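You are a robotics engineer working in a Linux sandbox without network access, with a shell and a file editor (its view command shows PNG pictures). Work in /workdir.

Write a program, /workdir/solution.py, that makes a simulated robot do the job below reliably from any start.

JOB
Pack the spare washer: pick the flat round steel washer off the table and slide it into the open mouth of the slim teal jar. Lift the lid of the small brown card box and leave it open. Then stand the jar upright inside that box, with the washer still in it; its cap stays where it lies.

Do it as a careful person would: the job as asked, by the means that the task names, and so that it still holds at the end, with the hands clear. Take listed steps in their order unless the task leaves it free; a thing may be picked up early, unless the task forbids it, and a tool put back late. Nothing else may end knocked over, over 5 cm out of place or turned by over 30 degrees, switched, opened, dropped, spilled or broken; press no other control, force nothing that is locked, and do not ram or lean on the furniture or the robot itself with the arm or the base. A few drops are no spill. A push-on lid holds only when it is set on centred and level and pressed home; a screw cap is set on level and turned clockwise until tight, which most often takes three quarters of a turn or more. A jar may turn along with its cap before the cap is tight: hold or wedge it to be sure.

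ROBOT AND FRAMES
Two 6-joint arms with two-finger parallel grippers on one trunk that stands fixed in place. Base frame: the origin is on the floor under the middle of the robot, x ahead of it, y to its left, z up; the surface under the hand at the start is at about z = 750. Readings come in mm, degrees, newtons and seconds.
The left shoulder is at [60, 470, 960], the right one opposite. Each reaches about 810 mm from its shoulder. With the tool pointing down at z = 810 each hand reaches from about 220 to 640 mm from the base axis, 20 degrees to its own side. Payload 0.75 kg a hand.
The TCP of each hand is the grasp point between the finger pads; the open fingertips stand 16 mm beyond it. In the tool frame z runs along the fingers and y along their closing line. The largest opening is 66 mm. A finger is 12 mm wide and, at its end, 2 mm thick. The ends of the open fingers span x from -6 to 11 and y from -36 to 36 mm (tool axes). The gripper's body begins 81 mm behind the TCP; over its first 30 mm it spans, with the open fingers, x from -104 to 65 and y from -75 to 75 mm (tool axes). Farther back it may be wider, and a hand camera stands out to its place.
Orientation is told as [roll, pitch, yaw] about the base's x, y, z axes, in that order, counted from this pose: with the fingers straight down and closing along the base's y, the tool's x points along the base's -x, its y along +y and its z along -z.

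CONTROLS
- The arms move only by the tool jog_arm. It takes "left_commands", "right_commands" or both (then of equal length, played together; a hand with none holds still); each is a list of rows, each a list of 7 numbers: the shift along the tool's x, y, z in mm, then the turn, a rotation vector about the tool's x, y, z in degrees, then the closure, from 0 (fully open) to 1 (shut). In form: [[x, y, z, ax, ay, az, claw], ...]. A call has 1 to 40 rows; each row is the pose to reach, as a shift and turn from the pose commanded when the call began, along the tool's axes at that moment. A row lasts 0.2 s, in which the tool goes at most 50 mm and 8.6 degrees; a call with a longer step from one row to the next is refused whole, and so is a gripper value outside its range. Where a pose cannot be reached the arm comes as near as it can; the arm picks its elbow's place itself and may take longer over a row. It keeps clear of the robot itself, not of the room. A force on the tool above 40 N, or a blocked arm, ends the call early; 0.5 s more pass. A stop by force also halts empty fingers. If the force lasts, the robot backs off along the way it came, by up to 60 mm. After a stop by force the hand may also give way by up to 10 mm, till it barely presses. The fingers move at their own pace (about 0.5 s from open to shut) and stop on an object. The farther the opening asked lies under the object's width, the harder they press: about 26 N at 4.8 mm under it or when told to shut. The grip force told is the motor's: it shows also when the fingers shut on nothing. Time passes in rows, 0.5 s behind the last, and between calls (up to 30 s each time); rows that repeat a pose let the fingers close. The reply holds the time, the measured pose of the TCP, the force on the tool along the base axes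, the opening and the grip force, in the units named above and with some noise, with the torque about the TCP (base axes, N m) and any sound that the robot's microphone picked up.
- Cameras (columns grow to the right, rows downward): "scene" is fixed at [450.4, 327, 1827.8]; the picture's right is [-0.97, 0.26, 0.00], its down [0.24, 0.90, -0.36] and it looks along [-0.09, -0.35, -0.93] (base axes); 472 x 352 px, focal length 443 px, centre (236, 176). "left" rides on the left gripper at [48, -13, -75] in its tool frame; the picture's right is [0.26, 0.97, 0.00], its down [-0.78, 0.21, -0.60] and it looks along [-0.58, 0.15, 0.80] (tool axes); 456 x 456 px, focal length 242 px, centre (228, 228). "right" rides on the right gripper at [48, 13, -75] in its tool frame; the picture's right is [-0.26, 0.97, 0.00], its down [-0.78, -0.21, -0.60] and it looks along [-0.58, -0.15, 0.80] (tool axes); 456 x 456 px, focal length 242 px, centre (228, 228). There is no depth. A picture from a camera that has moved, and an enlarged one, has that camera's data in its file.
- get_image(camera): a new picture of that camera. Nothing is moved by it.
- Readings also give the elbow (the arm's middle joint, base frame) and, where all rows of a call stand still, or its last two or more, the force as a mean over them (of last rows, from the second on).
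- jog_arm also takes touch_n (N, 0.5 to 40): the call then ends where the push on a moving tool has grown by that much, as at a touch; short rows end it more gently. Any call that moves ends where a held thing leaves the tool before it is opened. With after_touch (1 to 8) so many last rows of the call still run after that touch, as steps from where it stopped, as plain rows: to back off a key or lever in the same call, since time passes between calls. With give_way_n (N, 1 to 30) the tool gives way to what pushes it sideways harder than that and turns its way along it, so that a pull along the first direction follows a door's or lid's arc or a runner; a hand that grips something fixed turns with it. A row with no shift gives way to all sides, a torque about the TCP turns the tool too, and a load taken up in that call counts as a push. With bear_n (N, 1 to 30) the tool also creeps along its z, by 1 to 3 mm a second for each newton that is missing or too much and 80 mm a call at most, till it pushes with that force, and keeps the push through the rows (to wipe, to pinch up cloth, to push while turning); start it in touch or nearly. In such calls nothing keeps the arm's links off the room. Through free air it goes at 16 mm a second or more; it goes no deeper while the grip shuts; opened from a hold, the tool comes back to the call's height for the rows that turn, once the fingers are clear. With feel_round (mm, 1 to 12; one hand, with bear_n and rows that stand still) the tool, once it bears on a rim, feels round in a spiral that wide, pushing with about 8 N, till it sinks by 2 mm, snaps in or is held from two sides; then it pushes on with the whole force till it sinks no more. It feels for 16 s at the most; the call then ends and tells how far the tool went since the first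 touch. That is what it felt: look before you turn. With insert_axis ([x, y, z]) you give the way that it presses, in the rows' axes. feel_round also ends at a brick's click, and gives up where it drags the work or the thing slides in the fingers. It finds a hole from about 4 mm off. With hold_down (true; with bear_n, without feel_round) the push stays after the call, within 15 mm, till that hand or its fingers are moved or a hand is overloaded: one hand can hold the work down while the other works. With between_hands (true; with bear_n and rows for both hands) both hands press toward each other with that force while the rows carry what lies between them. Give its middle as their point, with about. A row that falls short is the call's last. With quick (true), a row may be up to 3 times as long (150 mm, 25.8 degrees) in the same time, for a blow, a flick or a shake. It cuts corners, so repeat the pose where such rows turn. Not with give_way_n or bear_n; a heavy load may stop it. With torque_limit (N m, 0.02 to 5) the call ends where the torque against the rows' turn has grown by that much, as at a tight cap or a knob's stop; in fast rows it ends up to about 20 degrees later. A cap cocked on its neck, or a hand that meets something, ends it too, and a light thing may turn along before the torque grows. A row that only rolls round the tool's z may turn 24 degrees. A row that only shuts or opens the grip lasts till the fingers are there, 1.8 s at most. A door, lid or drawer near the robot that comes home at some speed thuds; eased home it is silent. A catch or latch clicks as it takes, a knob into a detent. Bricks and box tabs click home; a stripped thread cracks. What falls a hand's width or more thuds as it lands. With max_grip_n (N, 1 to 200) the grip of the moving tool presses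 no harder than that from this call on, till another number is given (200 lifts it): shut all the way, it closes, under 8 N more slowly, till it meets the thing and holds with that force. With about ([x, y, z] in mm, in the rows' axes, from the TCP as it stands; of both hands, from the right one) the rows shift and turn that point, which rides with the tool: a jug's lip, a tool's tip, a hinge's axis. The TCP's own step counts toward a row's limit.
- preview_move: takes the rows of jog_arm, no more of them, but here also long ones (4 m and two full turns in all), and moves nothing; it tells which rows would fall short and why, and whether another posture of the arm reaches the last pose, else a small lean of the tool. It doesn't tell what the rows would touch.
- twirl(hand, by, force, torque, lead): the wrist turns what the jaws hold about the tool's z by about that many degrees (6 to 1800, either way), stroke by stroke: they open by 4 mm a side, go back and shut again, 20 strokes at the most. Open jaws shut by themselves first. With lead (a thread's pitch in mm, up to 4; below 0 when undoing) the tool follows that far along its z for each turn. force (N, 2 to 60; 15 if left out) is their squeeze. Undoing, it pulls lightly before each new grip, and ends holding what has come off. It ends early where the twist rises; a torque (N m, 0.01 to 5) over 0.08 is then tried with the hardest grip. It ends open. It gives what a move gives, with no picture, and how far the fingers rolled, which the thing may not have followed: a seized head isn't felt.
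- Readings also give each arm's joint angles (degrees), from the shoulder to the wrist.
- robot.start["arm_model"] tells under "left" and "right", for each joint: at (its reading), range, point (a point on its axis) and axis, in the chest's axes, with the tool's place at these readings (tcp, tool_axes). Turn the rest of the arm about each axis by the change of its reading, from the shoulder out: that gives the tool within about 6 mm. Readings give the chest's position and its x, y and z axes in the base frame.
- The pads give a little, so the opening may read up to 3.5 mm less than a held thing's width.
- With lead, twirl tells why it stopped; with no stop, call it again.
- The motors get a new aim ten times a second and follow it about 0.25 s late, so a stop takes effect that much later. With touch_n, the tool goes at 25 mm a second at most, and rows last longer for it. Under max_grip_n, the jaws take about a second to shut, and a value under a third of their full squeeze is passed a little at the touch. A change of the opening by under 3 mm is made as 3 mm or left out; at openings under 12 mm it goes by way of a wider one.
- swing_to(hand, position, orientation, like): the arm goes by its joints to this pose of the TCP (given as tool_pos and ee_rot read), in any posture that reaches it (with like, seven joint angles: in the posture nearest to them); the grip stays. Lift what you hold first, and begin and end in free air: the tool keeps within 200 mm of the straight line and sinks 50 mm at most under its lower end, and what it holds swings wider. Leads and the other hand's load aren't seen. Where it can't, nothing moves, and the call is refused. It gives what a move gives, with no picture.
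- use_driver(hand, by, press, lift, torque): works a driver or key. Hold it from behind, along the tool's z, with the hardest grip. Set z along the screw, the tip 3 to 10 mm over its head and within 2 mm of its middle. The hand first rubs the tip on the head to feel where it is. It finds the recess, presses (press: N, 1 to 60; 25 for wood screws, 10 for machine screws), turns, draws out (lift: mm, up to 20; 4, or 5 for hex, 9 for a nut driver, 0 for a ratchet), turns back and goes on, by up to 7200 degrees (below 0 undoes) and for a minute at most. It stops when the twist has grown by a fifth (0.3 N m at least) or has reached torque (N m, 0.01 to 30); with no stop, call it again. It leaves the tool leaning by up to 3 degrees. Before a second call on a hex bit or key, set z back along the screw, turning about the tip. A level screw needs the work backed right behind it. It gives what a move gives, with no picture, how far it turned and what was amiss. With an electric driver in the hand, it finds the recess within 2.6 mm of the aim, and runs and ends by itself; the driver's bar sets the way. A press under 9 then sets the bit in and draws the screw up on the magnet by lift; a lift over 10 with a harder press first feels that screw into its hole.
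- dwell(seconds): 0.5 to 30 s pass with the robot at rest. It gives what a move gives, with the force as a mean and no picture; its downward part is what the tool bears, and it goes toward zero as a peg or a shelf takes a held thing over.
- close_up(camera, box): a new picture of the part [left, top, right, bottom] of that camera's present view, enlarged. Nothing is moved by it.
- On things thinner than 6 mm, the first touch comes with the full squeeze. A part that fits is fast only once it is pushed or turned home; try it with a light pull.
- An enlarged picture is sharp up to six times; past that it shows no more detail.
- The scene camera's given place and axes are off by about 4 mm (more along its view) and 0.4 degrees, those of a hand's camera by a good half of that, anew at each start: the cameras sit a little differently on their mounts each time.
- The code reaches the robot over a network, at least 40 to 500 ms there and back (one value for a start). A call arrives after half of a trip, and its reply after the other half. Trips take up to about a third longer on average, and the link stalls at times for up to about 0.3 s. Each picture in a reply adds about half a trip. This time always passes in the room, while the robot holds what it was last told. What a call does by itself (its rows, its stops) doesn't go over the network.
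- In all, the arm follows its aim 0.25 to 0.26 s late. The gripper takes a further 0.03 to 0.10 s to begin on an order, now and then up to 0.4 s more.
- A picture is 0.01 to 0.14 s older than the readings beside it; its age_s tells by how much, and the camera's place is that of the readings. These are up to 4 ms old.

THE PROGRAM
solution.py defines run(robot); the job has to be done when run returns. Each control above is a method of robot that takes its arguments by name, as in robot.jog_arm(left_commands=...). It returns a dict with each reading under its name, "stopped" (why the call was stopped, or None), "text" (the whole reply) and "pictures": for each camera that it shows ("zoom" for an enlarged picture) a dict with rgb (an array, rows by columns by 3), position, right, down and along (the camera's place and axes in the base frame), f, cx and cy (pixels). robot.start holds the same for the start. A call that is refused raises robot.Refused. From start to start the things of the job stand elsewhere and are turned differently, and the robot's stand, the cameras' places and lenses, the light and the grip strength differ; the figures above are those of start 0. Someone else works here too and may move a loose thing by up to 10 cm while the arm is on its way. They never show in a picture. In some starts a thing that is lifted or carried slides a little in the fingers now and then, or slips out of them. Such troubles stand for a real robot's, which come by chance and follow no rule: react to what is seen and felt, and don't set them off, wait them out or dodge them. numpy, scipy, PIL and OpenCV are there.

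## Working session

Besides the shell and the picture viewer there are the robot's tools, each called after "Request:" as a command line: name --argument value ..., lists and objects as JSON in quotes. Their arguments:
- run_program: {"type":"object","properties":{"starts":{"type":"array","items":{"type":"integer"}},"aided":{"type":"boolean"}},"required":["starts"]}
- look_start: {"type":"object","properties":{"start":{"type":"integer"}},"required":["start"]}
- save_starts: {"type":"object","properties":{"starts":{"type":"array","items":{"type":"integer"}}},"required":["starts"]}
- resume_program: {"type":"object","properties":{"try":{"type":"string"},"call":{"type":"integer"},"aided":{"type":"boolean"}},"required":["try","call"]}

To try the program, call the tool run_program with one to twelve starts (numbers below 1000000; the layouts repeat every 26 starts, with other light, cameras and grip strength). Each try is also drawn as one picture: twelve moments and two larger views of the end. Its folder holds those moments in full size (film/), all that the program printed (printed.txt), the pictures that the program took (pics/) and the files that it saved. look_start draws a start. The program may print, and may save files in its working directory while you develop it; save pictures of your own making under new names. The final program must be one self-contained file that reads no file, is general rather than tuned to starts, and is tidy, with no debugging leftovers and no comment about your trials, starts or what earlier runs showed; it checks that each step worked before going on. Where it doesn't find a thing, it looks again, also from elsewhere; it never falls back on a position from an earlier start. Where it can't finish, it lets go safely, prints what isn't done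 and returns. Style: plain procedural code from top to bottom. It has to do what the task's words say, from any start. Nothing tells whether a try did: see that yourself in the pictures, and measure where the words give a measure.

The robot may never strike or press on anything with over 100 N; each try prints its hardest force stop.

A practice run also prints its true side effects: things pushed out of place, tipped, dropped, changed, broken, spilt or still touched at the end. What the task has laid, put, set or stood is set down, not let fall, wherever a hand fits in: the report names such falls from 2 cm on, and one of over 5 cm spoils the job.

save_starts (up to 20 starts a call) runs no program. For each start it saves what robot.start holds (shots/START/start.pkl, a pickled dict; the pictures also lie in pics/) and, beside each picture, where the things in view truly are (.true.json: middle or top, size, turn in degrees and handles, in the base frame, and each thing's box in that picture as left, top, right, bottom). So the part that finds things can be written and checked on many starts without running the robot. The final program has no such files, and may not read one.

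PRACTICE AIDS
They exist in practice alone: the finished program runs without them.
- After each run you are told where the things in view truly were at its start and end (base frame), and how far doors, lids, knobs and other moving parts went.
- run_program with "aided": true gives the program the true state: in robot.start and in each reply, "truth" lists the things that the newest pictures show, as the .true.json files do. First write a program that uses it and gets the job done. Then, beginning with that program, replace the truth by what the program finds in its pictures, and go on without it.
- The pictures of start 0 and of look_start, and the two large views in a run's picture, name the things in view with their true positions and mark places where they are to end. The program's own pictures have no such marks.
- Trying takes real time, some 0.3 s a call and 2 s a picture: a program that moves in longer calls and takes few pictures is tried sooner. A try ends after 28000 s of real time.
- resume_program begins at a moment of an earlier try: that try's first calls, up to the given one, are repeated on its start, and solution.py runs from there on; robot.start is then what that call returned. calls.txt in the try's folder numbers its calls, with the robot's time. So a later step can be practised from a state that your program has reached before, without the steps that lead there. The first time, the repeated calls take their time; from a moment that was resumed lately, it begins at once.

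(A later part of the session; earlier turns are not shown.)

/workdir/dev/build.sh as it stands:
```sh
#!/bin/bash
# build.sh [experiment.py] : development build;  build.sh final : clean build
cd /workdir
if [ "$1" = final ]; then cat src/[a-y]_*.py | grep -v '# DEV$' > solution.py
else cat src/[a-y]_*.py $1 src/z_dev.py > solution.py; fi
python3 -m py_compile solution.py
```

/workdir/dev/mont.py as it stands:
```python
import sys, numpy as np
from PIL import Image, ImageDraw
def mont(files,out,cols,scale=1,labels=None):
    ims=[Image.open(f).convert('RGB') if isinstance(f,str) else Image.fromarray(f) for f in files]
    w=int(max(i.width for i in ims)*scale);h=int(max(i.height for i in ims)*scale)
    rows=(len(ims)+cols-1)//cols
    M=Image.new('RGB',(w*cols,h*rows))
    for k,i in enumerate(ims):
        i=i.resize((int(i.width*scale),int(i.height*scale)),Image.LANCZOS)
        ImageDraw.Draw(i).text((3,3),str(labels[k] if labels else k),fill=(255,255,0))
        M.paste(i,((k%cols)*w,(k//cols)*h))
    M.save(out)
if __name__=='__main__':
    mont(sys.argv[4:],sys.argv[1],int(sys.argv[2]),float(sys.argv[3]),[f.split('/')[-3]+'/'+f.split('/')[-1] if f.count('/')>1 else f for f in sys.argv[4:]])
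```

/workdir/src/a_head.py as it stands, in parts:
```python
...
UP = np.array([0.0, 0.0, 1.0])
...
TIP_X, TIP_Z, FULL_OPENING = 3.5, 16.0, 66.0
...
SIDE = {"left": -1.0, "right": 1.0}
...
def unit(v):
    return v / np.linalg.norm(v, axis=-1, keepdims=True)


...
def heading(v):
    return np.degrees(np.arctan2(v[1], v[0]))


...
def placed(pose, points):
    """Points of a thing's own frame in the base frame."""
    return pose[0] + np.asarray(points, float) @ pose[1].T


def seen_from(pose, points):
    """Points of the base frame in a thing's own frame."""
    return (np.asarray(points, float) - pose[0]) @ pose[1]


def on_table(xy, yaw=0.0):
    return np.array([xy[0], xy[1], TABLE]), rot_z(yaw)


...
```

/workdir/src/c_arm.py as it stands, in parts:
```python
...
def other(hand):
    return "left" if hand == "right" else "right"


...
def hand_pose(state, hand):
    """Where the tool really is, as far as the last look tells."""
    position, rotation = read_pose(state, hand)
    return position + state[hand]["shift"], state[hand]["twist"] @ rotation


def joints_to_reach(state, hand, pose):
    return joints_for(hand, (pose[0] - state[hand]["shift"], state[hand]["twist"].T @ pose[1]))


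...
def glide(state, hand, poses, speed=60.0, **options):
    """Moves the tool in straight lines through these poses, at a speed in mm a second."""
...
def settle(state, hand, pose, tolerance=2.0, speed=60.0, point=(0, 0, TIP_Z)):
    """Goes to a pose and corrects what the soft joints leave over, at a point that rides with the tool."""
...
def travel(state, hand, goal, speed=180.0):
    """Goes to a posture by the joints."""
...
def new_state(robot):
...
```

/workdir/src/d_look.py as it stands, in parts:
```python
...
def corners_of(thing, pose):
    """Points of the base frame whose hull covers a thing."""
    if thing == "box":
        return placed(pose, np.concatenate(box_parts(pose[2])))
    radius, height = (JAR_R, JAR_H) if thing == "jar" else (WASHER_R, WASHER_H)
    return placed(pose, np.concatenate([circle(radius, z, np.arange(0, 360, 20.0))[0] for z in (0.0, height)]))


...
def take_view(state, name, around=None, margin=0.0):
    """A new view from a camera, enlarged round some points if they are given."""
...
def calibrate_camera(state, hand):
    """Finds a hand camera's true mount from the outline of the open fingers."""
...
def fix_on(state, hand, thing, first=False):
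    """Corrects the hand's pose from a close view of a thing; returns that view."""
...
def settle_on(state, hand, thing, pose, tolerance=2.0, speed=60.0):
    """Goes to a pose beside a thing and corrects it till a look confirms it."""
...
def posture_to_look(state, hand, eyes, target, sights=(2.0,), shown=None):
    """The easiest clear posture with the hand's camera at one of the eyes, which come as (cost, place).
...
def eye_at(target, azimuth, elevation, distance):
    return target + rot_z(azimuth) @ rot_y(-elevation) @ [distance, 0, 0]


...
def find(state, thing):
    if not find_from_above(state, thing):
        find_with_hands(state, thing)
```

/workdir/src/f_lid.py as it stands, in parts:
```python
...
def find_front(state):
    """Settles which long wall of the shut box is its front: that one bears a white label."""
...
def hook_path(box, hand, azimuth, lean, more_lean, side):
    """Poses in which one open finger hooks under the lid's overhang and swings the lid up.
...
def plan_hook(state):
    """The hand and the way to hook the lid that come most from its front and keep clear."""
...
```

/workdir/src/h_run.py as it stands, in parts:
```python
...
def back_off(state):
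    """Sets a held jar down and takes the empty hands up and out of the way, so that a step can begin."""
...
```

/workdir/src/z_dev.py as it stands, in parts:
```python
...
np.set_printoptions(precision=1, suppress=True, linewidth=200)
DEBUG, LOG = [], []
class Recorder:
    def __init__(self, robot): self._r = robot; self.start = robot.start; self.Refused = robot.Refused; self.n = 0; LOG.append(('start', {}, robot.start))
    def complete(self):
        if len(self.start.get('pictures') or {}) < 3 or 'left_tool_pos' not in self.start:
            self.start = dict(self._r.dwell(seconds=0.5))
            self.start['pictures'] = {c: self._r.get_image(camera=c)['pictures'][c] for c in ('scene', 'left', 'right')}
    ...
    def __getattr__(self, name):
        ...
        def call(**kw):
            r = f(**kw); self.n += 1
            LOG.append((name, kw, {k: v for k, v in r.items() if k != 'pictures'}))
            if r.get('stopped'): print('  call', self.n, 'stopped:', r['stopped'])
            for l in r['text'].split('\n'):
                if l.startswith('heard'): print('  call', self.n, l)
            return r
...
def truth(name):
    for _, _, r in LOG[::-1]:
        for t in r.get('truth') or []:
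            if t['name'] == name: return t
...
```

Request:
run_program --starts '[3,10,4,12]' --aided true

```text
start 3: the program ran to its end; ended at 217 s after 130 calls; force stops 0; side effects: none; picture: runs/018_start3/film.png
truly, at the start (base frame, mm): washer middle [310.0, -155.0, 751.0], turned 127.0 degrees; bolt box lid middle [564.0, 327.0, 801.0], turned to -0.0 degrees (shut 0.0, open 130.0); teal ribbed jar middle [394.0, 164.0, 847.0], turned -78.0 degrees; spares box top [568.0, 328.0, 754.0], turned -70.0 degrees; bolt box middle [568.0, 328.0, 775.0], turned -70.0 degrees
truly, at the end (base frame, mm): teal jar top [569.0, 328.0, 778.0], turned -51.0 degrees; bolt box lid middle [621.0, 348.0, 836.0], turned to 117.5 degrees (shut 0.0, open 130.0); teal ribbed jar middle [570.0, 328.0, 872.0], turned -51.0 degrees; spares box top [570.0, 328.0, 754.0], turned -69.0 degrees
truly, parts that move: bolt box lid turns from 0 (shut) to 130 (open) degrees: -0 at the start, -0 to 117.5 on the way, 117.5 at the end
92.4] true centre [  8.2  -0.9 163. ] foot [ 7.3 -0.6 69. ] z [815.0, 1011.0] tilt 0 lid 117.3
34 c84 watch box 0.97 [ 0.5  0.1 -0.1] [ 0.1 -0.1 -0.1] 117.1
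35 c84 watch jar 0.87 [ 1.   3.1 -0.7] [-0.1  0.   0. ]
   foot [-0.4 -2.6 62.5] tilt [0.3 0.6] eye [212.9 262.8 193. ] true centre [  0.6  -1.3 159. ] foot [ 0.2 -2.2 65. ] z [811.0, 1006.0] tilt 0 lid 117.3
36 c86 watch box 0.98 [ 0.   0.  -0.1] [ 0.1 -0.  -0.1] 117.1
37 c86 watch jar 0.89 [ 0.8  4.1 -1.8] [ 0.5  0.  -0. ]
   foot [-1.8 -4.1 57.5] tilt [0.3 0.6] eye [212.5 262.9 193.5] true centre [ -0.7  -1.9 155. ] foot [ 0.6 -1.3 61. ] z [807.0, 1003.0] tilt 1 lid 117.3
38 c88 watch box 0.97 [ 0.  -0.2  0.1] [-0.  -0.1  0.1] 117.2
39 c88 watch jar 0.87 [ 0.8  2.2 -1.2] [-0.1  0.  -0. ]
   foot [-1.2 -4.6 56.3] tilt [0.3 0.5] eye [212.5 262.7 193.3] true centre [ -0.1  -3.2 154. ] foot [ 1.5 -1.6 60. ] z [805.0, 1002.0] tilt 1 lid 117.3
   nudge 1.1838342445578354 -0.11195600123302854
40 c91 watch box 0.97 [-0.   0.3 -0.1] [0.  0.  0.1] 117.2
41 c91 watch jar 0.88 [ 2.1  3.  -0.8] [-0.1 -0.4 -0. ]
   foot [-2.4 -6.2 39.4] tilt [0.6 0.3] eye [213.  262.6 193.5] true centre [ -0.5  -4.1 137. ] foot [ 1.5 -1.6 43. ] z [788.0, 986.0] tilt 2 lid 117.4
   down 4.7760130664293 [-1.3 -6.2 34.6] true centre [ -0.5  -4.1 132. ] foot [ 0.9 -0.3 39. ] z [783.0, 981.0] tilt 2 lid 117.4
   down 4.594372164296487 [-1.7 -6.  30. ] true centre [ -1.4  -3.7 128. ] foot [ 0.  0. 34.] z [778.0, 977.0] tilt 3 lid 117.4
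   down 4.5017929236823875 [-2.6 -5.8 25.5] true centre [ -2.3  -3.4 123. ] foot [ 0.3  0.9 30. ] z [774.0, 973.0] tilt 3 lid 117.4
   down 2.0992898162469373 [-4.9 -5.2 23.4] true centre [ -2.3  -3.4 121. ] foot [-0.9  0.3 28. ] z [772.0, 971.0] tilt 2 lid 117.4
   down 0.19481445503879513 [-5.4 -4.8 23.2] true centre [ -2.3  -3.4 121. ] foot [-0.9  0.3 28. ] z [772.0, 970.0] tilt 2 lid 117.4
42 c99 watch box 0.99 [-0.2 -0.7  0.3] [-0.  -0.1 -0.2] 117.4
43 c99 watch jar 0.59 [-0.3  4.9 13.5] [0.8 1.2 0. ]
end [-6.9 -9.5 36.7] [ -8.   -6.5 231.7] 117.4 true centre [  0.   0. 122.] foot [ 0.9 -0.3 28. ] z [774.0, 970.0] tilt 1 lid 117.5
Trouble: the jar does not stand in the box
44 c125 search left jar 0.79 [-7.8 -1.3  9.4] [-1.2  2.2  0. ]
45 c128 watch box 0.94 [22.  16.7 -6.1] [ 1.5 -2.3  3. ] 117.3
46 c128 watch jar 0.69 [ 7.8  6.2 24. ] [-0.3  0.7  0. ]
end [-0.5  8.3 23.5] [ -3.1   8.5 218.5] 117.3 true centre [  0.   0. 122.] foot [ 0.9 -0.3 28. ] z [774.0, 970.0] tilt 1 lid 117.5
The job is done.

start 10: the program ran to its end; ended at 210 s after 103 calls; force stops 0; side effects: none; picture: runs/018_start10/film.png
truly, at the start (base frame, mm): washer middle [476.0, -170.0, 751.0], turned 74.0 degrees; teal jar top [327.0, 74.0, 754.0], turned 55.0 degrees; bolt box lid middle [566.0, 194.0, 801.0], turned to -0.0 degrees (shut 0.0, open 130.0); teal ribbed jar middle [327.0, 74.0, 847.0], turned 55.0 degrees; spares box top [569.0, 192.0, 754.0], turned -125.0 degrees
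truly, at the end (base frame, mm): washer middle [574.0, 185.0, 779.0], turned 131.0 degrees; teal jar top [572.0, 187.0, 778.0], turned 82.0 degrees; bolt box lid middle [619.0, 158.0, 835.0], turned to 117.8 degrees (shut 0.0, open 130.0); teal ribbed jar middle [570.0, 185.0, 871.0], turned 82.0 degrees; spares box top [573.0, 189.0, 754.0], turned -125.0 degrees
truly, parts that move: bolt box lid turns from 0 (shut) to 130 (open) degrees: -0 at the start, -0 to 117.8 on the way, 117.8 at the end
 jar 0.75 [ 3.6  1.2 -1.7] [-0.3 -0.4  0. ]
32 c83 watch box 0.93 [ 0.4  0.4 -0.4] [0.1 0.  0. ] 117.4
33 c83 watch jar 0.95 [ 3.3  1.1 -1.4] [-0.  -0.6 -0. ]
factors [0.9856045982612927, 0.994145777138931]
   foot [-1.   0.1 70. ] tilt [0.2 0.1] eye [  0.4 294.8 288.5] true centre [ -2.    1.1 166. ] foot [-2.   1.1 73. ] z [819.0, 1014.0] tilt 0 lid 117.7
34 c85 watch box 0.94 [-1.  -0.3  0.2] [-0.3  0.   0.2] 117.0
35 c85 watch jar 0.71 [ 1.5  3.  -3.2] [ 0.6 -0.4  0. ]
   foot [-3.6 -0.7 66.7] tilt [ 0.5 -0.2] eye [ -0.1 295.2 287.2] true centre [ -4.4  -0.6 163. ] foot [-4.4 -0.6 69. ] z [815.0, 1011.0] tilt 0 lid 117.7
36 c87 watch box 0.96 [-0.2  0.1 -0. ] [0.1 0.1 0.2] 117.2
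37 c87 watch jar 0.76 [ 1.6  1.3 -1.3] [-0.1 -0.2  0. ]
   foot [-1.3  4.1 59.5] tilt [ 0.3 -0.9] eye [  1.  295.1 287.3] true centre [ -2.5   1.9 153. ] foot [-2.   1.1 60. ] z [806.0, 1001.0] tilt 0 lid 117.7
38 c89 watch box 0.94 [0.1 0.  0.2] [ 0.1 -0.  -0. ] 117.1
39 c89 watch jar 0.78 [ 3.2  3.9 -3.5] [ 0.7 -0.6  0. ]
   foot [-0.1  3.  54.4] tilt [0.2 0.1] eye [  1.1 294.6 287.7] true centre [ -0.9   3.  148. ] foot [-0.6  0.8 55. ] z [800.0, 996.0] tilt 1 lid 117.7
40 c91 watch box 0.91 [-1.  -0.6  1. ] [-0.   0.2 -0.2] 116.9
41 c91 watch jar 0.72 [ 2.7  4.4 -4.8] [ 0.6 -0.3 -0. ]
   foot [ 0.6  2.5 40.9] tilt [-0.3 -0.1] eye [  0.  294.2 286.1] true centre [ -0.9   3.  136. ] foot [ 0.3  1.4 42. ] z [788.0, 984.0] tilt 1 lid 117.7
   down 0.7411620341772505 [ 0.   3.5 40.1] true centre [ -0.6   4.4 136. ] foot [-0.9  3.  42. ] z [788.0, 984.0] tilt 1 lid 117.7
   down 5.938183800534716 [ 0.6  2.2 34.2] true centre [ -0.3   2.2 130. ] foot [-0.6  0.8 36. ] z [782.0, 978.0] tilt 1 lid 117.7
   down 5.026337307962535 [ 1.1  4.1 29.1] true centre [ -0.6   4.4 125. ] foot [ 0.5  2.8 31. ] z [777.0, 973.0] tilt 1 lid 117.7
   down 2.2535713825394623 [ 0.2  2.3 26.9] true centre [ -0.9   3.  122. ] foot [-1.1  1.6 29. ] z [774.0, 970.0] tilt 1 lid 117.7
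   down 2.415456666547243 [-4.   1.9 24.5] true centre [ -2.3   3.3 120. ] foot [-1.1  1.6 27. ] z [772.0, 968.0] tilt 1 lid 117.7
   down 0.4131236029439833 [-3.2  1.3 24.1] true centre [ -1.7   2.5 120. ] foot [-0.6  0.8 26. ] z [772.0, 968.0] tilt 1 lid 117.7
42 c100 watch box 0.91 [ 0.6  0.7 -0.2] [0.4 0.1 0.2] 116.7
43 c100 watch jar 0.86 [ 0.3  5.7 -1.7] [ 0.9 -1.2  0. ]
end [-0.3 -3.5 22.3] [  4.    1.7 217.2] 116.7 true centre [  0.2   5.  121. ] foot [-0.3  2.2 28. ] z [772.0, 970.0] tilt 2 lid 117.8
The job is done.

start 4: the program ran to its end; ended at 182 s after 98 calls; force stops 0; side effects: none; picture: runs/018_start4/film.png
truly, at the start (base frame, mm): washer middle [431.0, -151.0, 751.0], turned -139.0 degrees; teal jar top [338.0, -63.0, 754.0], turned -92.0 degrees; bolt box lid middle [476.0, 162.0, 801.0], turned to -0.0 degrees (shut 0.0, open 130.0); teal ribbed jar middle [338.0, -63.0, 847.0], turned -92.0 degrees; spares box top [474.0, 165.0, 754.0], turned 36.0 degrees; bolt box middle [474.0, 165.0, 775.0], turned 36.0 degrees
truly, at the end (base frame, mm): washer middle [338.0, -62.0, 755.0], turned -64.0 degrees; teal jar top [338.0, -63.0, 754.0], turned -93.0 degrees; bolt box lid middle [450.0, 210.0, 839.0], turned to 71.3 degrees (shut 0.0, open 130.0); teal ribbed jar middle [338.0, -63.0, 847.0], turned -93.0 degrees; spares box top [454.0, 186.0, 754.0], turned 9.0 degrees
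truly, parts that move: bolt box lid turns from 0 (shut) to 130 (open) degrees: -0 at the start, -0 to 71.3 on the way, 71.3 at the end
.5596614
12 c39 search scene jar 0.93 [ 4.2 -1.   0. ] [ 0.2 -0.2  0. ]
13 c43 search scene box 0.76 [0.8 6.8 0.2] [-0.1  0.1  5.8] 0.0
14 c45 front box 0.97 [-1.6 -7.   1.2] [ 1.7 -1.1 -2.1] 0.0
15 c45 front box 0.72 [-6.4 -0.2  1.7] [ 1.7 -0.9 -2.3] 0.0
label 0.6791122555732727 0.6973416805267334
hook (np.float64(84.98490672772958), 'left', [-75, 36, 0, -1]) 1.0
16 c47 fix left box 0.98 [ 4.7 -0.4  4.6] [-0.9 -0.8  0.8] 0.0
      settle left [ 33.3 -19.2 -54.5] -> [ 0.8 -0.7  1.9] [-0.2 -0.4 -0.1]
17 c49 fix left box 0.97 [-1.3 -0.1  1. ] [-0.1  0.6  0.1] 0.0
      settle left [  0.5  -0.7 -32.3] -> [-0.7  0.2 -1.6] [ 0.2  0.2 -0.2]
18 c51 fix left box 0.99 [-0.2 -0.9 -0.7] [-0.  -0.2 -0.1] 0.0
      settle left [-8.3  9.  -2.2] -> [-1.3  1.  -2.1] [ 0.4  0.1 -0. ]
      settle left [-1.3  1.  -2.1] -> [ 1.2  0.3 -0.3] [ 0.6 -0.3 -0.3]
19 c56 lid box 0.25 [ -3.2   5.2 -10.1] [-0.1  0.5 -2.5] 61.7
Trouble: the box is not where it was seen
20 c60 search scene jar 0.96 [ 4.2 -1.  -0. ] [ 0.2 -0.2  0. ]
21 c62 search scene box 0.93 [12.3  6.6  0.4] [-0.1  0.2 -0.6] 0.0
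22 c64 front box 0.44 [-13.6   5.9 -16.7] [ 1.4  1.6 -1.4] 0.0
23 c64 front box 0.29 [  0.7 -16.9  16.4] [-0.6 -0.8  2.2] 0.0
Trouble: the box is not where it was seen
24 c68 search scene jar 0.92 [4.2 3.  0. ] [ 0.2 -0.2  0. ]
25 c70 search scene box 0.93 [12.2  6.7  0.2] [-0.1  0.1 -0.7] 0.0
26 c72 front box 0.43 [-14.4   5.5 -15.9] [ 1.3  1.7 -1.5] 0.0
27 c72 front box 0.28 [  0.5 -18.3  17.7] [-0.6 -0.7  2.4] 0.0
Trouble: the box is not where it was seen
28 c76 search scene jar 0.92 [4.2 3.  0. ] [ 0.2 -0.2  0. ]
29 c78 search scene box 0.93 [12.2  6.7  0.3] [-0.1  0.1 -0.6] 0.0
30 c80 front box 0.53 [-14.3   0.8  29. ] [-0.5  3.4 -6.9] -0.0
31 c80 front box 0.5 [-15.  -16.5  19.2] [-1.7  3.5 -6.9] 0.0
Trouble: the box is not where it was seen
32 c84 search scene jar 0.93 [ 4.3 -1.   0. ] [ 0.2 -0.2  0. ]
33 c86 search scene box 0.92 [12.3  6.7  0.2] [-0.1  0.1 19.4] 0.0
34 c88 front box 0.44 [-13.2   5.5 -16.4] [ 1.3  1.6 -1.4] 0.0
35 c88 front box 0.26 [  1.1 -17.4  17.6] [-0.6 -0.8  2.4] 0.0
Trouble: the box is not where it was seen
36 c92 search scene jar 0.93 [ 4.3 -1.   0. ] [ 0.2 -0.2  0. ]
37 c94 search scene box 0.92 [12.2  6.7  0.3] [-0.1  0.2 -0.6] 0.0
38 c96 front box 0.44 [-13.3   5.9 -16.9] [ 1.9  1.4 -1.3] 0.0
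39 c96 front box 0.31 [  0.6 -15.9  17.5] [-0.5 -0.9  2.3] -0.0
Trouble: the box is not where it was seen
Not done: opening the box's lid; standing the jar in the box

start 12: the program ran to its end; ended at 244 s after 144 calls; force stops 7, the hardest at 40 N; side effects: none; picture: runs/018_start12/film.png
truly, at the start (base frame, mm): washer middle [464.0, -126.0, 751.0], turned 160.0 degrees; teal jar top [353.0, 2.0, 754.0], turned 102.0 degrees; bolt box lid middle [668.0, 216.0, 801.0], turned to -0.0 degrees (shut 0.0, open 130.0); teal ribbed jar middle [353.0, 2.0, 847.0], turned 102.0 degrees; spares box top [666.0, 212.0, 754.0], turned 152.0 degrees
truly, at the end (base frame, mm): teal jar top [669.0, 193.0, 778.0], turned 135.0 degrees; bolt box lid middle [641.0, 137.0, 831.0], turned to 129.8 degrees (shut 0.0, open 130.0); teal ribbed jar middle [668.0, 194.0, 871.0], turned 135.0 degrees
truly, parts that move: bolt box lid turns from 0 (shut) to 130 (open) degrees: -0 at the start, -0 to 129.8 on the way, 129.8 at the end
tilt 1 lid 129.7
43 c124 watch box 0.98 [0.2 0.4 0.6] [ 0.1 -0.   0.1] 129.5
44 c124 watch jar 0.92 [ 3.7 -0.7  3.8] [-0.2 -0.3 -0. ]
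   foot [ 3.3 -0.8 70.8] tilt [ 0.1 -0.1] eye [-326.6  -58.2  187.8] true centre [ -2.5  -2.  166. ] foot [-2.8 -1.  73. ] z [819.0, 1014.0] tilt 0 lid 129.7
45 c126 watch box 0.93 [ 3.9 -1.2 -6.5] [-0.7 -0.5 -0.6] 131.0
46 c126 watch jar 0.96 [ 3.7 -5.1 -1.9] [0.8 0.1 0. ]
47 c127 watch box 0.96 [-0.4 -0.2  0.3] [-0.   0.2 -0.1] 130.8
48 c127 watch jar 0.93 [ 2.8 -5.4 -1.5] [ 0.8 -0.1 -0. ]
factors [0.9850578276785172, 0.9880564696460019]
   foot [-4.4 -2.3 72.7] tilt [-0.6 -0.4] eye [-232.8  189.   290.7] true centre [ -2.5  -2.  167. ] foot [-2.5 -2.  73. ] z [819.0, 1014.0] tilt 0 lid 129.7
49 c129 watch box 0.95 [ 1.  -0.8  0.3] [-0.  -0.  -0.1] 130.8
50 c129 watch jar 0.81 [1.6 0.8 0. ] [-0.2  0.1 -0. ]
   foot [-2.2 -3.8 69.8] tilt [0.2 0.3] eye [-232.7  189.5  290.5] true centre [  2.3  -3.4 161. ] foot [ 2.  -5.6 68. ] z [813.0, 1009.0] tilt 1 lid 129.7
51 c131 watch box 0.98 [-0.  -0.1  0.1] [-0.1  0.  -0. ] 130.9
52 c131 watch jar 0.8 [ 4.4  2.7 -4.4] [ 0.2 -0.2  0. ]
   foot [-0.8 -4.1 56.8] tilt [ 0.1 -0.1] eye [-233.1  189.4  290.2] true centre [  3.9  -5.  148. ] foot [ 3.  -5.3 55. ] z [800.0, 996.0] tilt 1 lid 129.7
53 c133 watch box 0.98 [ 0.1  0.  -0.2] [-0.   0.1  0. ] 130.9
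54 c133 watch jar 0.77 [ 3.7  2.1 -3.3] [ 0.2 -0.4  0. ]
   foot [-0.  -5.1 56.8] tilt [0.1 0.3] eye [-233.3  189.8  290. ] true centre [  4.3  -5.9 148. ] foot [ 3.7 -7.2 55. ] z [800.0, 996.0] tilt 1 lid 129.7
55 c135 watch box 0.99 [-0.2 -0.1  0.2] [ 0.1 -0.   0.1] 130.8
56 c135 watch jar 0.75 [ 4.3  2.7 -4.1] [ 0.1 -0.3  0. ]
   foot [-2.2 -5.3 41.1] tilt [0.5 0.1] eye [-232.2  190.   290.4] true centre [  2.   -5.6 133. ] foot [ 1.4 -6.9 39. ] z [785.0, 981.0] tilt 1 lid 129.7
   down 5.810082994259233 [-2.6 -4.9 35.3] true centre [  0.8  -5.  127. ] foot [ 0.2 -6.3 34. ] z [779.0, 975.0] tilt 1 lid 129.7
   down 4.50549620212621 [-4.1 -3.5 30.8] true centre [ -0.5  -4.4 123. ] foot [-1.5 -4.8 29. ] z [775.0, 971.0] tilt 1 lid 129.7
   down 1.2994383337343152 [-3.2 -5.6 29.5] true centre [  0.2  -6.3 121. ] foot [-0.4 -7.6 28. ] z [773.0, 969.0] tilt 1 lid 129.7
57 c141 watch box 0.98 [ 0.3  0.2 -0.3] [ 0.1 -0.  -0. ] 130.8
58 c141 watch jar 0.92 [ 5.2  1.8 -3.9] [-0.7  0.   0. ]
end [ 0.2 -9.9 25.6] [  2.8  -9.4 220.6] 130.8 true centre [  0.2  -6.3 121. ] foot [-0.4 -7.6 28. ] z [773.0, 969.0] tilt 1 lid 129.8
The job is done.
```

```bash
cd /workdir && sed -n '1,/jar opening\|shut on jar/p' runs/018_start12/printed.txt | cut -c1-170; python3 dev/mont.py dev/m1.png 4 1.0 runs/018_start4/fit_1[6-9].jpg runs/018_start4/fit_2[12].jpg runs/018_start3/fit_4[36].jpg
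```

```text
 0 c5 search scene jar 1.0 [2.5 0.3 0.3] [ 0.  -0.1 -0. ]
 1 c7 search scene box 0.89 [ 2.7 -3.4 -0.6] [-0.2 -0.2 22.1] 0.0
 2 c9 search scene washer 1.0 [-0.1 -1.2 -0.1] [ 0.  0. -0.]
reach right 0 0 0 1.0
 3 c11 fix right washer 1.0 [-3.3 -2.5 -1.4] [ 0.5  0.6 -0. ]
      settle right [  0.1  -1.7 -57.8] -> [-1.9 -0.9 -0.1] [-0.4 -0.3  0. ]
 4 c13 fix right washer 1.0 [ 1.2 -0.   0.5] [ 0.1 -0.   0. ]
      settle right [ -0.6  -0.6 -38.4] -> [ 0.6 -0.9  1.5] [ 0.  -0.1  0.1]
 5 c16 fix right washer 1.0 [ 0.5 -0.6  0.4] [ 0.  -0.1  0. ]
      settle right [ 1.1 -1.5  1.9] -> [-0.3  0.1  2.2] [-0.  -0.1  0.4]
 6 c18 fix right washer 1.0 [ 0.1  0.2 -0.3] [ 0.1 -0.  -0. ]
 7 c20 fix right washer 1.0 [0.2 0.2 0.2] [ 0.1 -0.1 -0. ]
washer miss [-0.1 -0.2  0.7]
shut on washer 22.6
reach right 0 20 0 1.0
 8 c24 fix right jar 0.87 [-7.9 -0.6  0.7] [-0.1  1.7 -0. ]
      settle right [  1.3  -0.7 -32.5] -> [-2.1 -1.2  0.5] [0.1 0.4 0.1]
      settle right [-2.1 -1.2  0.5] -> [-0.8 -0.   2. ] [ 0.4  0.  -0.3]
 9 c27 fix right jar 0.79 [0.5 0.3 0.1] [ 0.1 -0.  -0. ]
  call 29 heard: thud
10 c33 fix right jar 0.9 [ 1.9 -1.9  1.3] [-0.7 -0.3 -0. ]
      settle right [-0.7  3.   0. ] -> [-0.7 -0.6 -0.6] [-0.5  0.1  0.1]
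11 c35 fix right jar 0.89 [-0.1 -0.   0.1] [0. 0. 0.]
12 c36 inside jar 0 [0. 0. 0.] [0. 0. 0.]
washer on floor 0.79011846 3.4251556
13 c40 search scene jar 1.0 [2.5 0.2 0.3] [ 0.  -0.1 -0. ]
14 c42 search scene box 0.97 [ 2.7 -3.2 -0.6] [-0.2 -0.1 21.7] 0.0
15 c44 front box 0.99 [-2.3  3.8 -3.4] [0.2 1.4 1.2] 0.0
16 c44 front box 0.73 [-6.1 -3.4 -3.5] [-0.2  1.3  1.1] 0.0
label 0.4351441562175751 0.4521496891975403
hook (np.float64(60.694916815859045), 'left', [60, 42, 0, 1]) 1.0
17 c46 fix left box 0.92 [ -3.4 -10.7   3.7] [-0.8  0.9 -1.7] 0.0
      settle left [ 32.1 -24.  -63.1] -> [ 0.9 -1.1  2.9] [ 0.3 -0.5 -0.1]
18 c48 fix left box 1.0 [-0.5 -0.1  0.3] [-0.7 -0.5  0.2] 0.0
      settle left [ -0.5  -0.1 -32.4] -> [-1.9  0.7 -2.4] [-0.2  0.5  0.3]
      settle left [-1.9  0.7 -2.4] -> [1.6 0.6 1.6] [-0.4 -0.1  0.8]
      settle left [1.6 0.6 1.6] -> [-0.5 -0.3  0.6] [-0.2 -0.   0.6]
19 c52 fix left box 1.0 [ 0.1 -0.6  0.2] [-0.  -0.  -0.1] 0.0
      settle left [ -6.  -11.4   0.8] -> [-1.8  0.1 -4.2] [-0.1  0.2 -0.1]
      settle left [-1.8  0.1 -4.2] -> [ 0.3  0.2 -2.4] [-0.4  0.5 -0.3]
20 c58 lid box 0.99 [-4.3 -3.1 -3. ] [ 0.8  0.1 12. ] 98.5
Trouble: the lid stands at only 98 degrees
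21 c62 search scene jar 1.0 [2.5 0.2 0.3] [ 0.  -0.1 -0. ]
22 c64 search scene box 0.97 [22.6 -6.3  0.4] [-0.   0.3 -7.1] 97.4
hook (np.float64(41.98818652677704), 'left', [40, 42, 0, 1]) 1.0
23 c66 fix left box 0.99 [ 2.8 13.7  1.1] [-0.2 -0.  -8. ] 97.9
      settle left [ 32.1   3.3 -59.5] -> [0.  0.5 2.4] [-0.1 -0.1 -0.2]
24 c68 fix left box 0.99 [ 1.1 -1.4  0.9] [ 0.3 -0.3 -0.1] 97.4
      settle left [  0.5  -1.2 -31.9] -> [-1.5 -0.5 -2.3] [0.  0.5 0.3]
      settle left [-1.5 -0.5 -2.3] -> [0.7 0.3 1.9] [-0.4  0.1  0.5]
25 c71 fix left box 0.99 [-0.   0.3  0.2] [ 0.4 -0.2 -0. ] 96.9
  call 72 stopped: stopped in row 9 (left hand): the force on the tool passed its limit at 40 N (the readings are from after the stop); the commanded pose is now the meas
      settle left [ -3.2 -11.3   1.8] -> [-1.9 -4.1 -3.8] [ 0.2  0.  -0. ]
Trouble: the left hand has met something
  call 73 stopped: stopped in row 3 (left hand): the force on the tool passed its limit at 40 N (the readings are from after the stop); the commanded pose is now the meas
  call 74 stopped: stopped in row 3 (left hand): the force on the tool passed its limit at 40 N (the readings are from after the stop); the commanded pose is now the meas
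Trouble: the left arm was stopped on its way
  call 75 stopped: stopped in row 7 (left hand): the force on the tool passed its limit at 40 N (the readings are from after the stop); the commanded pose is now the meas
26 c78 search scene jar 1.0 [2.5 0.2 0.3] [ 0.  -0.1  0. ]
27 c80 search scene box 0.94 [22.6 -6.3  0.4] [-0.   0.3 -7.2] 97.3
hook (np.float64(47.532864748732536), 'left', [40, 42, 0, -1]) 1.0
28 c82 fix left box 0.96 [-1.   1.5 -0.3] [0.3 0.2 0.3] 96.9
      settle left [ 34.  -16.4 -55.7] -> [ 0.8 -1.2  2.4] [-0.2 -0.5  0. ]
29 c84 fix left box 0.94 [ 0.6 -0.6 -0.2] [-0.1 -0.2  0.2] 96.7
  call 85 stopped: stopped in row 9 (left hand): the force on the tool passed its limit at 40 N (the readings are from after the stop); the commanded pose is now the meas
      settle left [  1.2  -1.3 -32.8] -> [  0.   -0.6 -28.4] [-0.2  0.   0.3]
Trouble: the left hand has met something
  call 86 stopped: stopped in row 13 (left hand): the force on the tool passed its limit at 40 N (the readings are from after the stop); the commanded pose is now the mea
30 c89 search scene jar 1.0 [2.5 0.2 0.3] [ 0.  -0.1  0. ]
31 c91 search scene box 0.95 [22.5 -6.3  0.4] [ 0.   0.3 12.8] 97.4
hook (np.float64(47.50456662747499), 'left', [40, 42, 0, -1]) 1.0
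32 c93 fix left box 0.94 [-1.   0.7  0.5] [ 0.3  0.1 -0.2] 96.7
      settle left [ 33.3 -16.  -55.7] -> [-0.1 -1.   3.9] [ 0.2 -0.4  0. ]
33 c95 fix left box 0.96 [ 0.6 -0.3 -0.5] [-0.  -0.1  0.2] 96.5
      settle left [  0.2  -1.  -31.6] -> [-1.   1.8 -1.6] [0.5 0.5 0.2]
      settle left [-1.   1.8 -1.6] -> [-0.1 -0.4  3.1] [ 0.1 -0.   0.3]
34 c98 fix left box 1.0 [0.2 0.4 0.8] [ 0.  -0.1  0. ] 96.4
      settle left [ -3.6 -11.4   3.8] -> [-0.7  0.3 -3.4] [ 0.2 -0.4 -0.3]
  call 100 stopped: stopped in row 34 (left hand): the force on the tool passed its limit at 40 N (the readings are from after the stop); the commanded pose is now the me
35 c102 lid box 0.98 [ 0.5  7.7 -3.4] [ 0.1  0.3 -0.4] 129.8
36 c106 search scene jar 1.0 [2.5 0.2 0.3] [ 0.  -0.1  0. ]
37 c108 search scene box 0.96 [25.9 -0.8  0.3] [ 0.1  0.4 10.6] 129.0
grip left 40 1.5
38 c110 fix left jar 0.82 [ 2.5  3.3 -2.5] [ 0.6 -0.   0. ]
      settle left [ 20.4 -31.1 -50.1] -> [ 2.7 -0.2  3.5] [-0.1 -0.1  0.4]
      settle left [ 2.7 -0.2  3.5] -> [-1.1  0.2  1.4] [ 0.2 -0.1  0. ]
39 c113 fix left jar 0.82 [-0.6 -0.9  0.5] [-0.1 -0.1 -0. ]
      settle left [ 13.4 -24.8 -37.6] -> [ 1.3 -2.4  0.9] [-0.3 -0.4 -0.2]
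      settle left [ 1.3 -2.4  0.9] -> [-0.5  1.2 -1.5] [ 0.7  0.1 -0.2]
      settle left [-0.5  1.2 -1.5] -> [-0.5  0.6 -0.6] [ 0.4  0.  -0.5]
40 c117 fix left jar 0.72 [-0.1  0.7  0.2] [ 0.2 -0.  -0. ]
shut on jar 54.7
```

View /workdir/dev/m1.png

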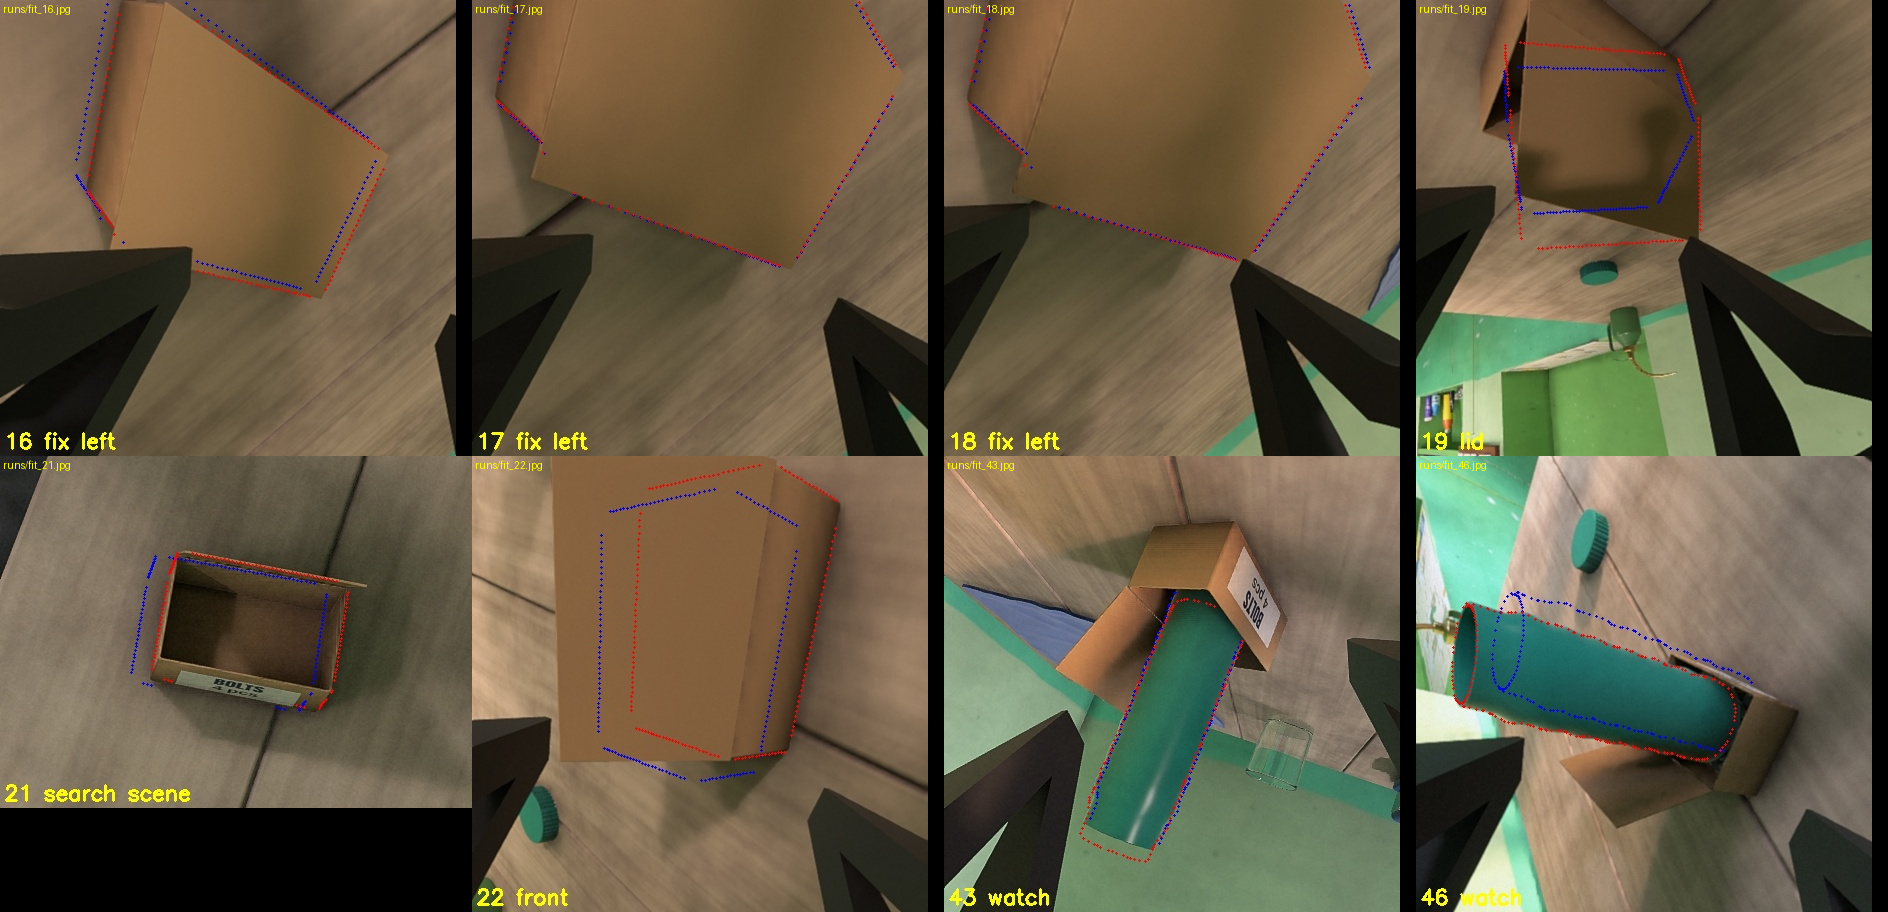

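```bash
cd /workdir && python3 - <<'EOF'
p='src/z_dev.py'; s=open(p).read()
s=s.replace('''DEBUG, LOG = [], []
''','''DEBUG, LOG = [], []
_print, _out = print, open('dev.txt', 'w')
def print(*a):
    _print(*a, file=_out, flush=True)
    if str(a[0]).startswith(('Trouble', 'Not done', 'The job', '!')): _print('c%d' % (len(LOG) - 1), *a)
''')
s=s.replace("print('  call', self.n, 'stopped:', r['stopped'])","print('! stopped:', r['stopped'][:90])")
s+='''
def true_box():
    l = truth('bolt box lid'); ax = unit(np.array(l['axis'])); v = np.array([-ax[1], ax[0], 0])
    return (*on_table(np.array(l['pivot']) + 36 * v, heading(v)), l['now']), l['pivot'][2], (truth('bolt box') or {}).get('tilt')
'''
open(p,'w').write(s)
EOF
cat > dev/x6.py <<'EOF'
def run(robot):
    state = new_state(robot)
    for hand in SIDE: calibrate_camera(state, hand)
    back_off(state); find(state, "jar"); find(state, "box"); find_front(state)
    hand, way = plan_hook(state)
    travel(state, hand, joints_to_reach(state, hand, hook_path(state["box"], hand, *way)[0]))
    fix_on(state, hand, "box", first=True)
    settle(state, hand, hook_path(state["box"], hand, *way)[1], 3.0)
    fix_on(state, hand, "box")
    settle_on(state, hand, "box", hook_path(state["box"], hand, *way)[2], 2.0, 40)
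    path = hook_path(state["box"], hand, *way)
    b0 = true_box()[0]
    settle(state, hand, path[3], 1.8, 20)
    travel(state, other(hand), posture_to_look(state, other(hand), [(abs(az - 250) / 3, eye_at(state["box"][0], az, 25, d)) for az in range(200, 320, 10) for d in (300, 400, 500, 600)], state["box"][0] + 50 * UP))
    for k, pose in enumerate(path[3:]):
        if k: glide(state, hand, [pose], 35)
        take_view(state, other(hand), corners_of("box", (*state["box"][:2], 100)), 25)
        b, z, tilt = true_box()
        print('!', k, 'lid', b[2], 'box', seen_from(b0, b[0])[:2], round(heading((b0[1].T @ b[1])[:, 0])), z, tilt, 'tip', seen_from(state["box"], placed(hand_pose(state, hand), [TIP_X, way[3] * 33, TIP_Z])), 'lag', (pose[0] - hand_pose(state, hand)[0]) @ b0[1])
EOF
dev/build.sh dev/x6.py
```

```text
(no output)
```

Request:
run_program --starts '[4,12,3]' --aided true

```text
start 4: the program ran to its end; ended at 69 s after 50 calls; force stops 0; side effects: none; picture: runs/019_start4/film.png
truly, at the start (base frame, mm): washer middle [431.0, -151.0, 751.0], turned -139.0 degrees; teal jar top [338.0, -63.0, 754.0], turned -92.0 degrees; bolt box lid middle [476.0, 162.0, 801.0], turned to -0.0 degrees (shut 0.0, open 130.0); teal ribbed jar middle [338.0, -63.0, 847.0], turned -92.0 degrees; spares box top [474.0, 165.0, 754.0], turned 36.0 degrees; bolt box middle [474.0, 165.0, 775.0], turned 36.0 degrees
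truly, at the end (base frame, mm): washer middle [431.0, -151.0, 751.0], turned -139.0 degrees; teal jar top [338.0, -63.0, 754.0], turned -92.0 degrees; bolt box lid middle [465.0, 188.0, 828.0], turned to 42.5 degrees (shut 0.0, open 130.0); teal ribbed jar middle [338.0, -63.0, 847.0], turned -92.0 degrees; spares box top [468.0, 182.0, 754.0], turned 24.0 degrees; bolt box middle [468.0, 182.0, 775.0], turned 24.0 degrees; teal ribbed jar cap middle [700.0, -50.0, 760.0], turned -90.0 degrees
truly, parts that move: bolt box lid turns from 0 (shut) to 130 (open) degrees: -0 at the start, -0 to 42.6 on the way, 42.5 at the end
c22 ! 0 lid 0.0 box [-3.3  1.1] -2 800.0 0 tip [ 43.9 -43.8  35. ] lag [-0.8 -0.3 -2.2]
c24 ! 1 lid 6.1 box [-5.1  3.3] -3 800.0 0 tip [ 40.6 -43.5  43.9] lag [ 1.8 -0.6  0.9]
c26 ! 2 lid 14.5 box [-4.3  3. ] -2 800.0 0 tip [ 40.8 -43.3  58.1] lag [-0.1 -0.7 -1.5]
c28 ! 3 lid 19.8 box [-5.1  3.6] -2 800.0 0 tip [ 37.1 -44.3  66.9] lag [-0.7  0.4  1. ]
c30 ! 4 lid 27.9 box [-5.9  3.9] -3 800.0 0 tip [ 31.6 -44.6  78.9] lag [-1.   0.6 -0.4]
c32 ! 5 lid 34.5 box [-9.4  6.7] -4 800.0 0 tip [ 23.9 -43.8  87.7] lag [-0.6 -0.2  0.3]
c34 ! 6 lid 39.3 box [-11.1   6.8] -6 800.0 0 tip [ 15.2 -43.7  95.4] lag [-0.9 -0.4  0.7]
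c36 ! 7 lid 42.5 box [-16.    4.6] -11 800.0 0 tip [  3.3 -44.  103.4] lag [ 0.9 -0.1 -0.8]
c38 ! 8 lid 42.5 box [-16.9   4.4] -12 800.0 0 tip [ -7.3 -43.2 107.3] lag [ 0.5 -0.7  0. ]
c40 ! 9 lid 42.5 box [-16.9   4.4] -12 800.0 0 tip [-17.9 -44.4 111.1] lag [-0.5  0.4 -0.7]
c42 ! 10 lid 42.5 box [-16.9   4.4] -12 800.0 0 tip [-30.9 -44.9 110.9] lag [0.5 0.9 0.5]
c44 ! 11 lid 42.5 box [-16.9   4.4] -12 800.0 0 tip [-42.2 -44.5 110.3] lag [-0.2  0.4  0.1]
c46 ! 12 lid 42.5 box [-16.9   4.4] -12 800.0 0 tip [-54.  -44.1 107.2] lag [-0.   0.   0.4]
c48 ! 13 lid 42.5 box [-16.9   4.4] -12 800.0 0 tip [-64.2 -43.7 105.1] lag [-0.1 -0.3 -1.9]
c50 ! 14 lid 42.5 box [-16.9   4.4] -12 800.0 0 tip [-41.2 -63.  128.8] lag [ 2.  -0.8  2.6]

start 12: the program ran to its end; ended at 53 s after 51 calls; force stops 0; side effects: none; picture: runs/019_start12/film.png
truly, at the start (base frame, mm): washer middle [464.0, -126.0, 751.0], turned 160.0 degrees; teal jar top [353.0, 2.0, 754.0], turned 102.0 degrees; bolt box lid middle [668.0, 216.0, 801.0], turned to -0.0 degrees (shut 0.0, open 130.0); teal ribbed jar middle [353.0, 2.0, 847.0], turned 102.0 degrees; spares box top [666.0, 212.0, 754.0], turned 152.0 degrees
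truly, at the end (base frame, mm): washer middle [464.0, -126.0, 751.0], turned 160.0 degrees; teal jar top [353.0, 2.0, 754.0], turned 102.0 degrees; bolt box lid middle [649.0, 157.0, 840.0], turned to 94.4 degrees (shut 0.0, open 130.0); teal ribbed jar middle [353.0, 2.0, 847.0], turned 102.0 degrees; spares box top [659.0, 196.0, 754.0], turned 166.0 degrees; bolt box middle [659.0, 196.0, 775.0], turned 166.0 degrees; teal ribbed jar cap middle [600.0, -50.0, 760.0], turned -90.0 degrees; oil can middle [870.0, -200.0, 843.0], turned -90.0 degrees; tumbler middle [549.0, 600.0, 796.0], turned -90.0 degrees
truly, parts that move: bolt box lid turns from 0 (shut) to 130 (open) degrees: -0 at the start, -0 to 94.4 on the way, 94.4 at the end
c23 ! 0 lid 0.0 box [-1.8 -0.1] 1 800.0 0 tip [41.2 44.5 32.9] lag [ 0.5 -0.4  2.2]
c25 ! 1 lid 7.5 box [-1.3 -1.3] 1 800.0 0 tip [42.3 42.8 50.8] lag [-0.6  1.  -3.3]
c27 ! 2 lid 15.0 box [-2.6 -3.2] 1 800.0 0 tip [39.5 42.  61.6] lag [ 0.1  1.7 -1.9]
c29 ! 3 lid 23.3 box [-2.6 -3.6] 0 800.0 0 tip [36.  42.7 73.2] lag [-0.4  1.2 -1.6]
c31 ! 4 lid 31.0 box [-2.6 -2.8] 1 800.0 0 tip [29.  43.7 82.3] lag [0.3 0.3 0.2]
c33 ! 5 lid 40.2 box [-3.5 -3.3] 1 800.0 0 tip [21.8 44.  92.8] lag [-0.1 -0.  -0.5]
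c35 ! 6 lid 47.5 box [-5.3 -3.4] 3 800.0 0 tip [ 11.6  44.6 100.4] lag [ 0.8 -0.6  0.3]
c37 ! 7 lid 53.9 box [-7.1 -3.1] 5 800.0 0 tip [  2.4  43.4 107.7] lag [-0.4  0.6 -0.2]
c39 ! 8 lid 59.4 box [-10.4  -2.2] 7 800.0 0 tip [ -9.   44.2 112.3] lag [-0.6 -0.2  0.2]
c41 ! 9 lid 64.5 box [-13.8  -0.5] 11 800.0 0 tip [-21.2  44.  114.9] lag [-0.4 -0.   0.7]
c43 ! 10 lid 75.0 box [-13.8  -0.5] 11 800.0 0 tip [-34.5  43.5 118.6] lag [ 0.5  0.5 -2. ]
c45 ! 11 lid 83.7 box [-13.8  -0.5] 11 800.0 0 tip [-46.  44. 116.] lag [-0.5 -0.  -0.5]
c47 ! 12 lid 93.3 box [-13.8  -0.5] 11 800.0 0 tip [-57.1  43.6 114.5] lag [-0.   0.3 -1.6]
c49 ! 13 lid 94.4 box [-17.3  -1.3] 14 800.0 0 tip [-68.   44.4 104.6] lag [ 0.9 -0.3  4.1]
c51 ! 14 lid 94.4 box [-17.3  -1.3] 14 800.0 0 tip [-35.4  64.6 134.2] lag [-0.1 -0.3  0.5]

start 3: the program ran to its end; ended at 40 s after 46 calls; force stops 0; side effects: none; picture: runs/019_start3/film.png
truly, at the start (base frame, mm): washer middle [310.0, -155.0, 751.0], turned 127.0 degrees; bolt box lid middle [564.0, 327.0, 801.0], turned to -0.0 degrees (shut 0.0, open 130.0); teal ribbed jar middle [394.0, 164.0, 847.0], turned -78.0 degrees; spares box top [568.0, 328.0, 754.0], turned -70.0 degrees; bolt box middle [568.0, 328.0, 775.0], turned -70.0 degrees
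truly, at the end (base frame, mm): bolt box lid middle [623.0, 348.0, 835.0], turned to 119.4 degrees (shut 0.0, open 130.0); teal ribbed jar middle [394.0, 164.0, 847.0], turned -78.0 degrees; bolt box middle [570.0, 328.0, 775.0], turned -69.0 degrees; teal ribbed jar cap middle [600.0, -50.0, 760.0], turned -90.0 degrees; tumbler middle [500.0, 660.0, 796.0], turned -90.0 degrees; microfibre cloth middle [801.0, 649.0, 753.0], its own corners [[621.0, 803.0, 754.0], [648.0, 481.0, 753.0], [970.0, 501.0, 754.0], [944.0, 823.0, 753.0]], 100% lying open
truly, parts that move: bolt box lid turns from 0 (shut) to 130 (open) degrees: -0 at the start, -0 to 119.4 on the way, 119.4 at the end
c18 ! 0 lid -0.0 box [0. 0.] 0 800.0 0 tip [37.6  0.7 38.9] lag [-0.3 -0.9  0.1]
c20 ! 1 lid 5.8 box [0. 0.] 0 800.0 0 tip [36.4 -0.8 51.4] lag [0.9 0.6 1.1]
c22 ! 2 lid 16.4 box [-0.9  0.3] 0 800.0 0 tip [33.   0.2 67.3] lag [ 1.4  0.1 -1.8]
c24 ! 3 lid 24.1 box [-0.9  0.8] 1 800.0 0 tip [29.9  1.6 78.7] lag [-0.  -1.4 -0.6]
c26 ! 4 lid 33.4 box [-1.9  0.8] 0 800.0 0 tip [23.3  0.7 90.4] lag [ 0.1 -0.7 -0.6]
c28 ! 5 lid 42.7 box [-1.9  0.7] 0 800.0 0 tip [ 14.4  -0.8 100.7] lag [ 0.6  0.9 -0.6]
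c30 ! 6 lid 48.7 box [-1.9  0.7] 0 800.0 0 tip [  8.   -1.4 105.5] lag [-2.1  1.1  2.4]
c32 ! 7 lid 59.6 box [-1.9  0.7] 0 800.0 0 tip [ -3.7  -0.3 114. ] lag [-0.9  0.2  0. ]
c34 ! 8 lid 69.0 box [-1.9  0.7] 0 800.0 0 tip [-15.7   0.7 117.9] lag [-0.1 -0.8  0.5]
c36 ! 9 lid 78.6 box [-1.9  0.7] 0 800.0 0 tip [-27.2  -0.6 121. ] lag [-0.3  0.5 -0.2]
c38 ! 10 lid 88.1 box [-1.9  0.7] 0 800.0 0 tip [-39.3  -1.9 120.2] lag [-0.2  2.   1. ]
c40 ! 11 lid 98.8 box [-1.9  0.7] 0 800.0 0 tip [-52.1   0.9 119.1] lag [ 0.5 -0.8  0.5]
c42 ! 12 lid 108.0 box [-1.9  0.7] 0 800.0 0 tip [-62.7   0.2 116. ] lag [-0.4 -0.1 -0. ]
c44 ! 13 lid 119.0 box [-1.9  0.7] 0 800.0 0 tip [-74.7   0.8 111.1] lag [ 0.9 -0.7 -0.6]
c46 ! 14 lid 119.4 box [-1.9  0.7] 0 800.0 0 tip [-31.7   0.6 138.6] lag [ 1.1 -0.6 -2.2]
```

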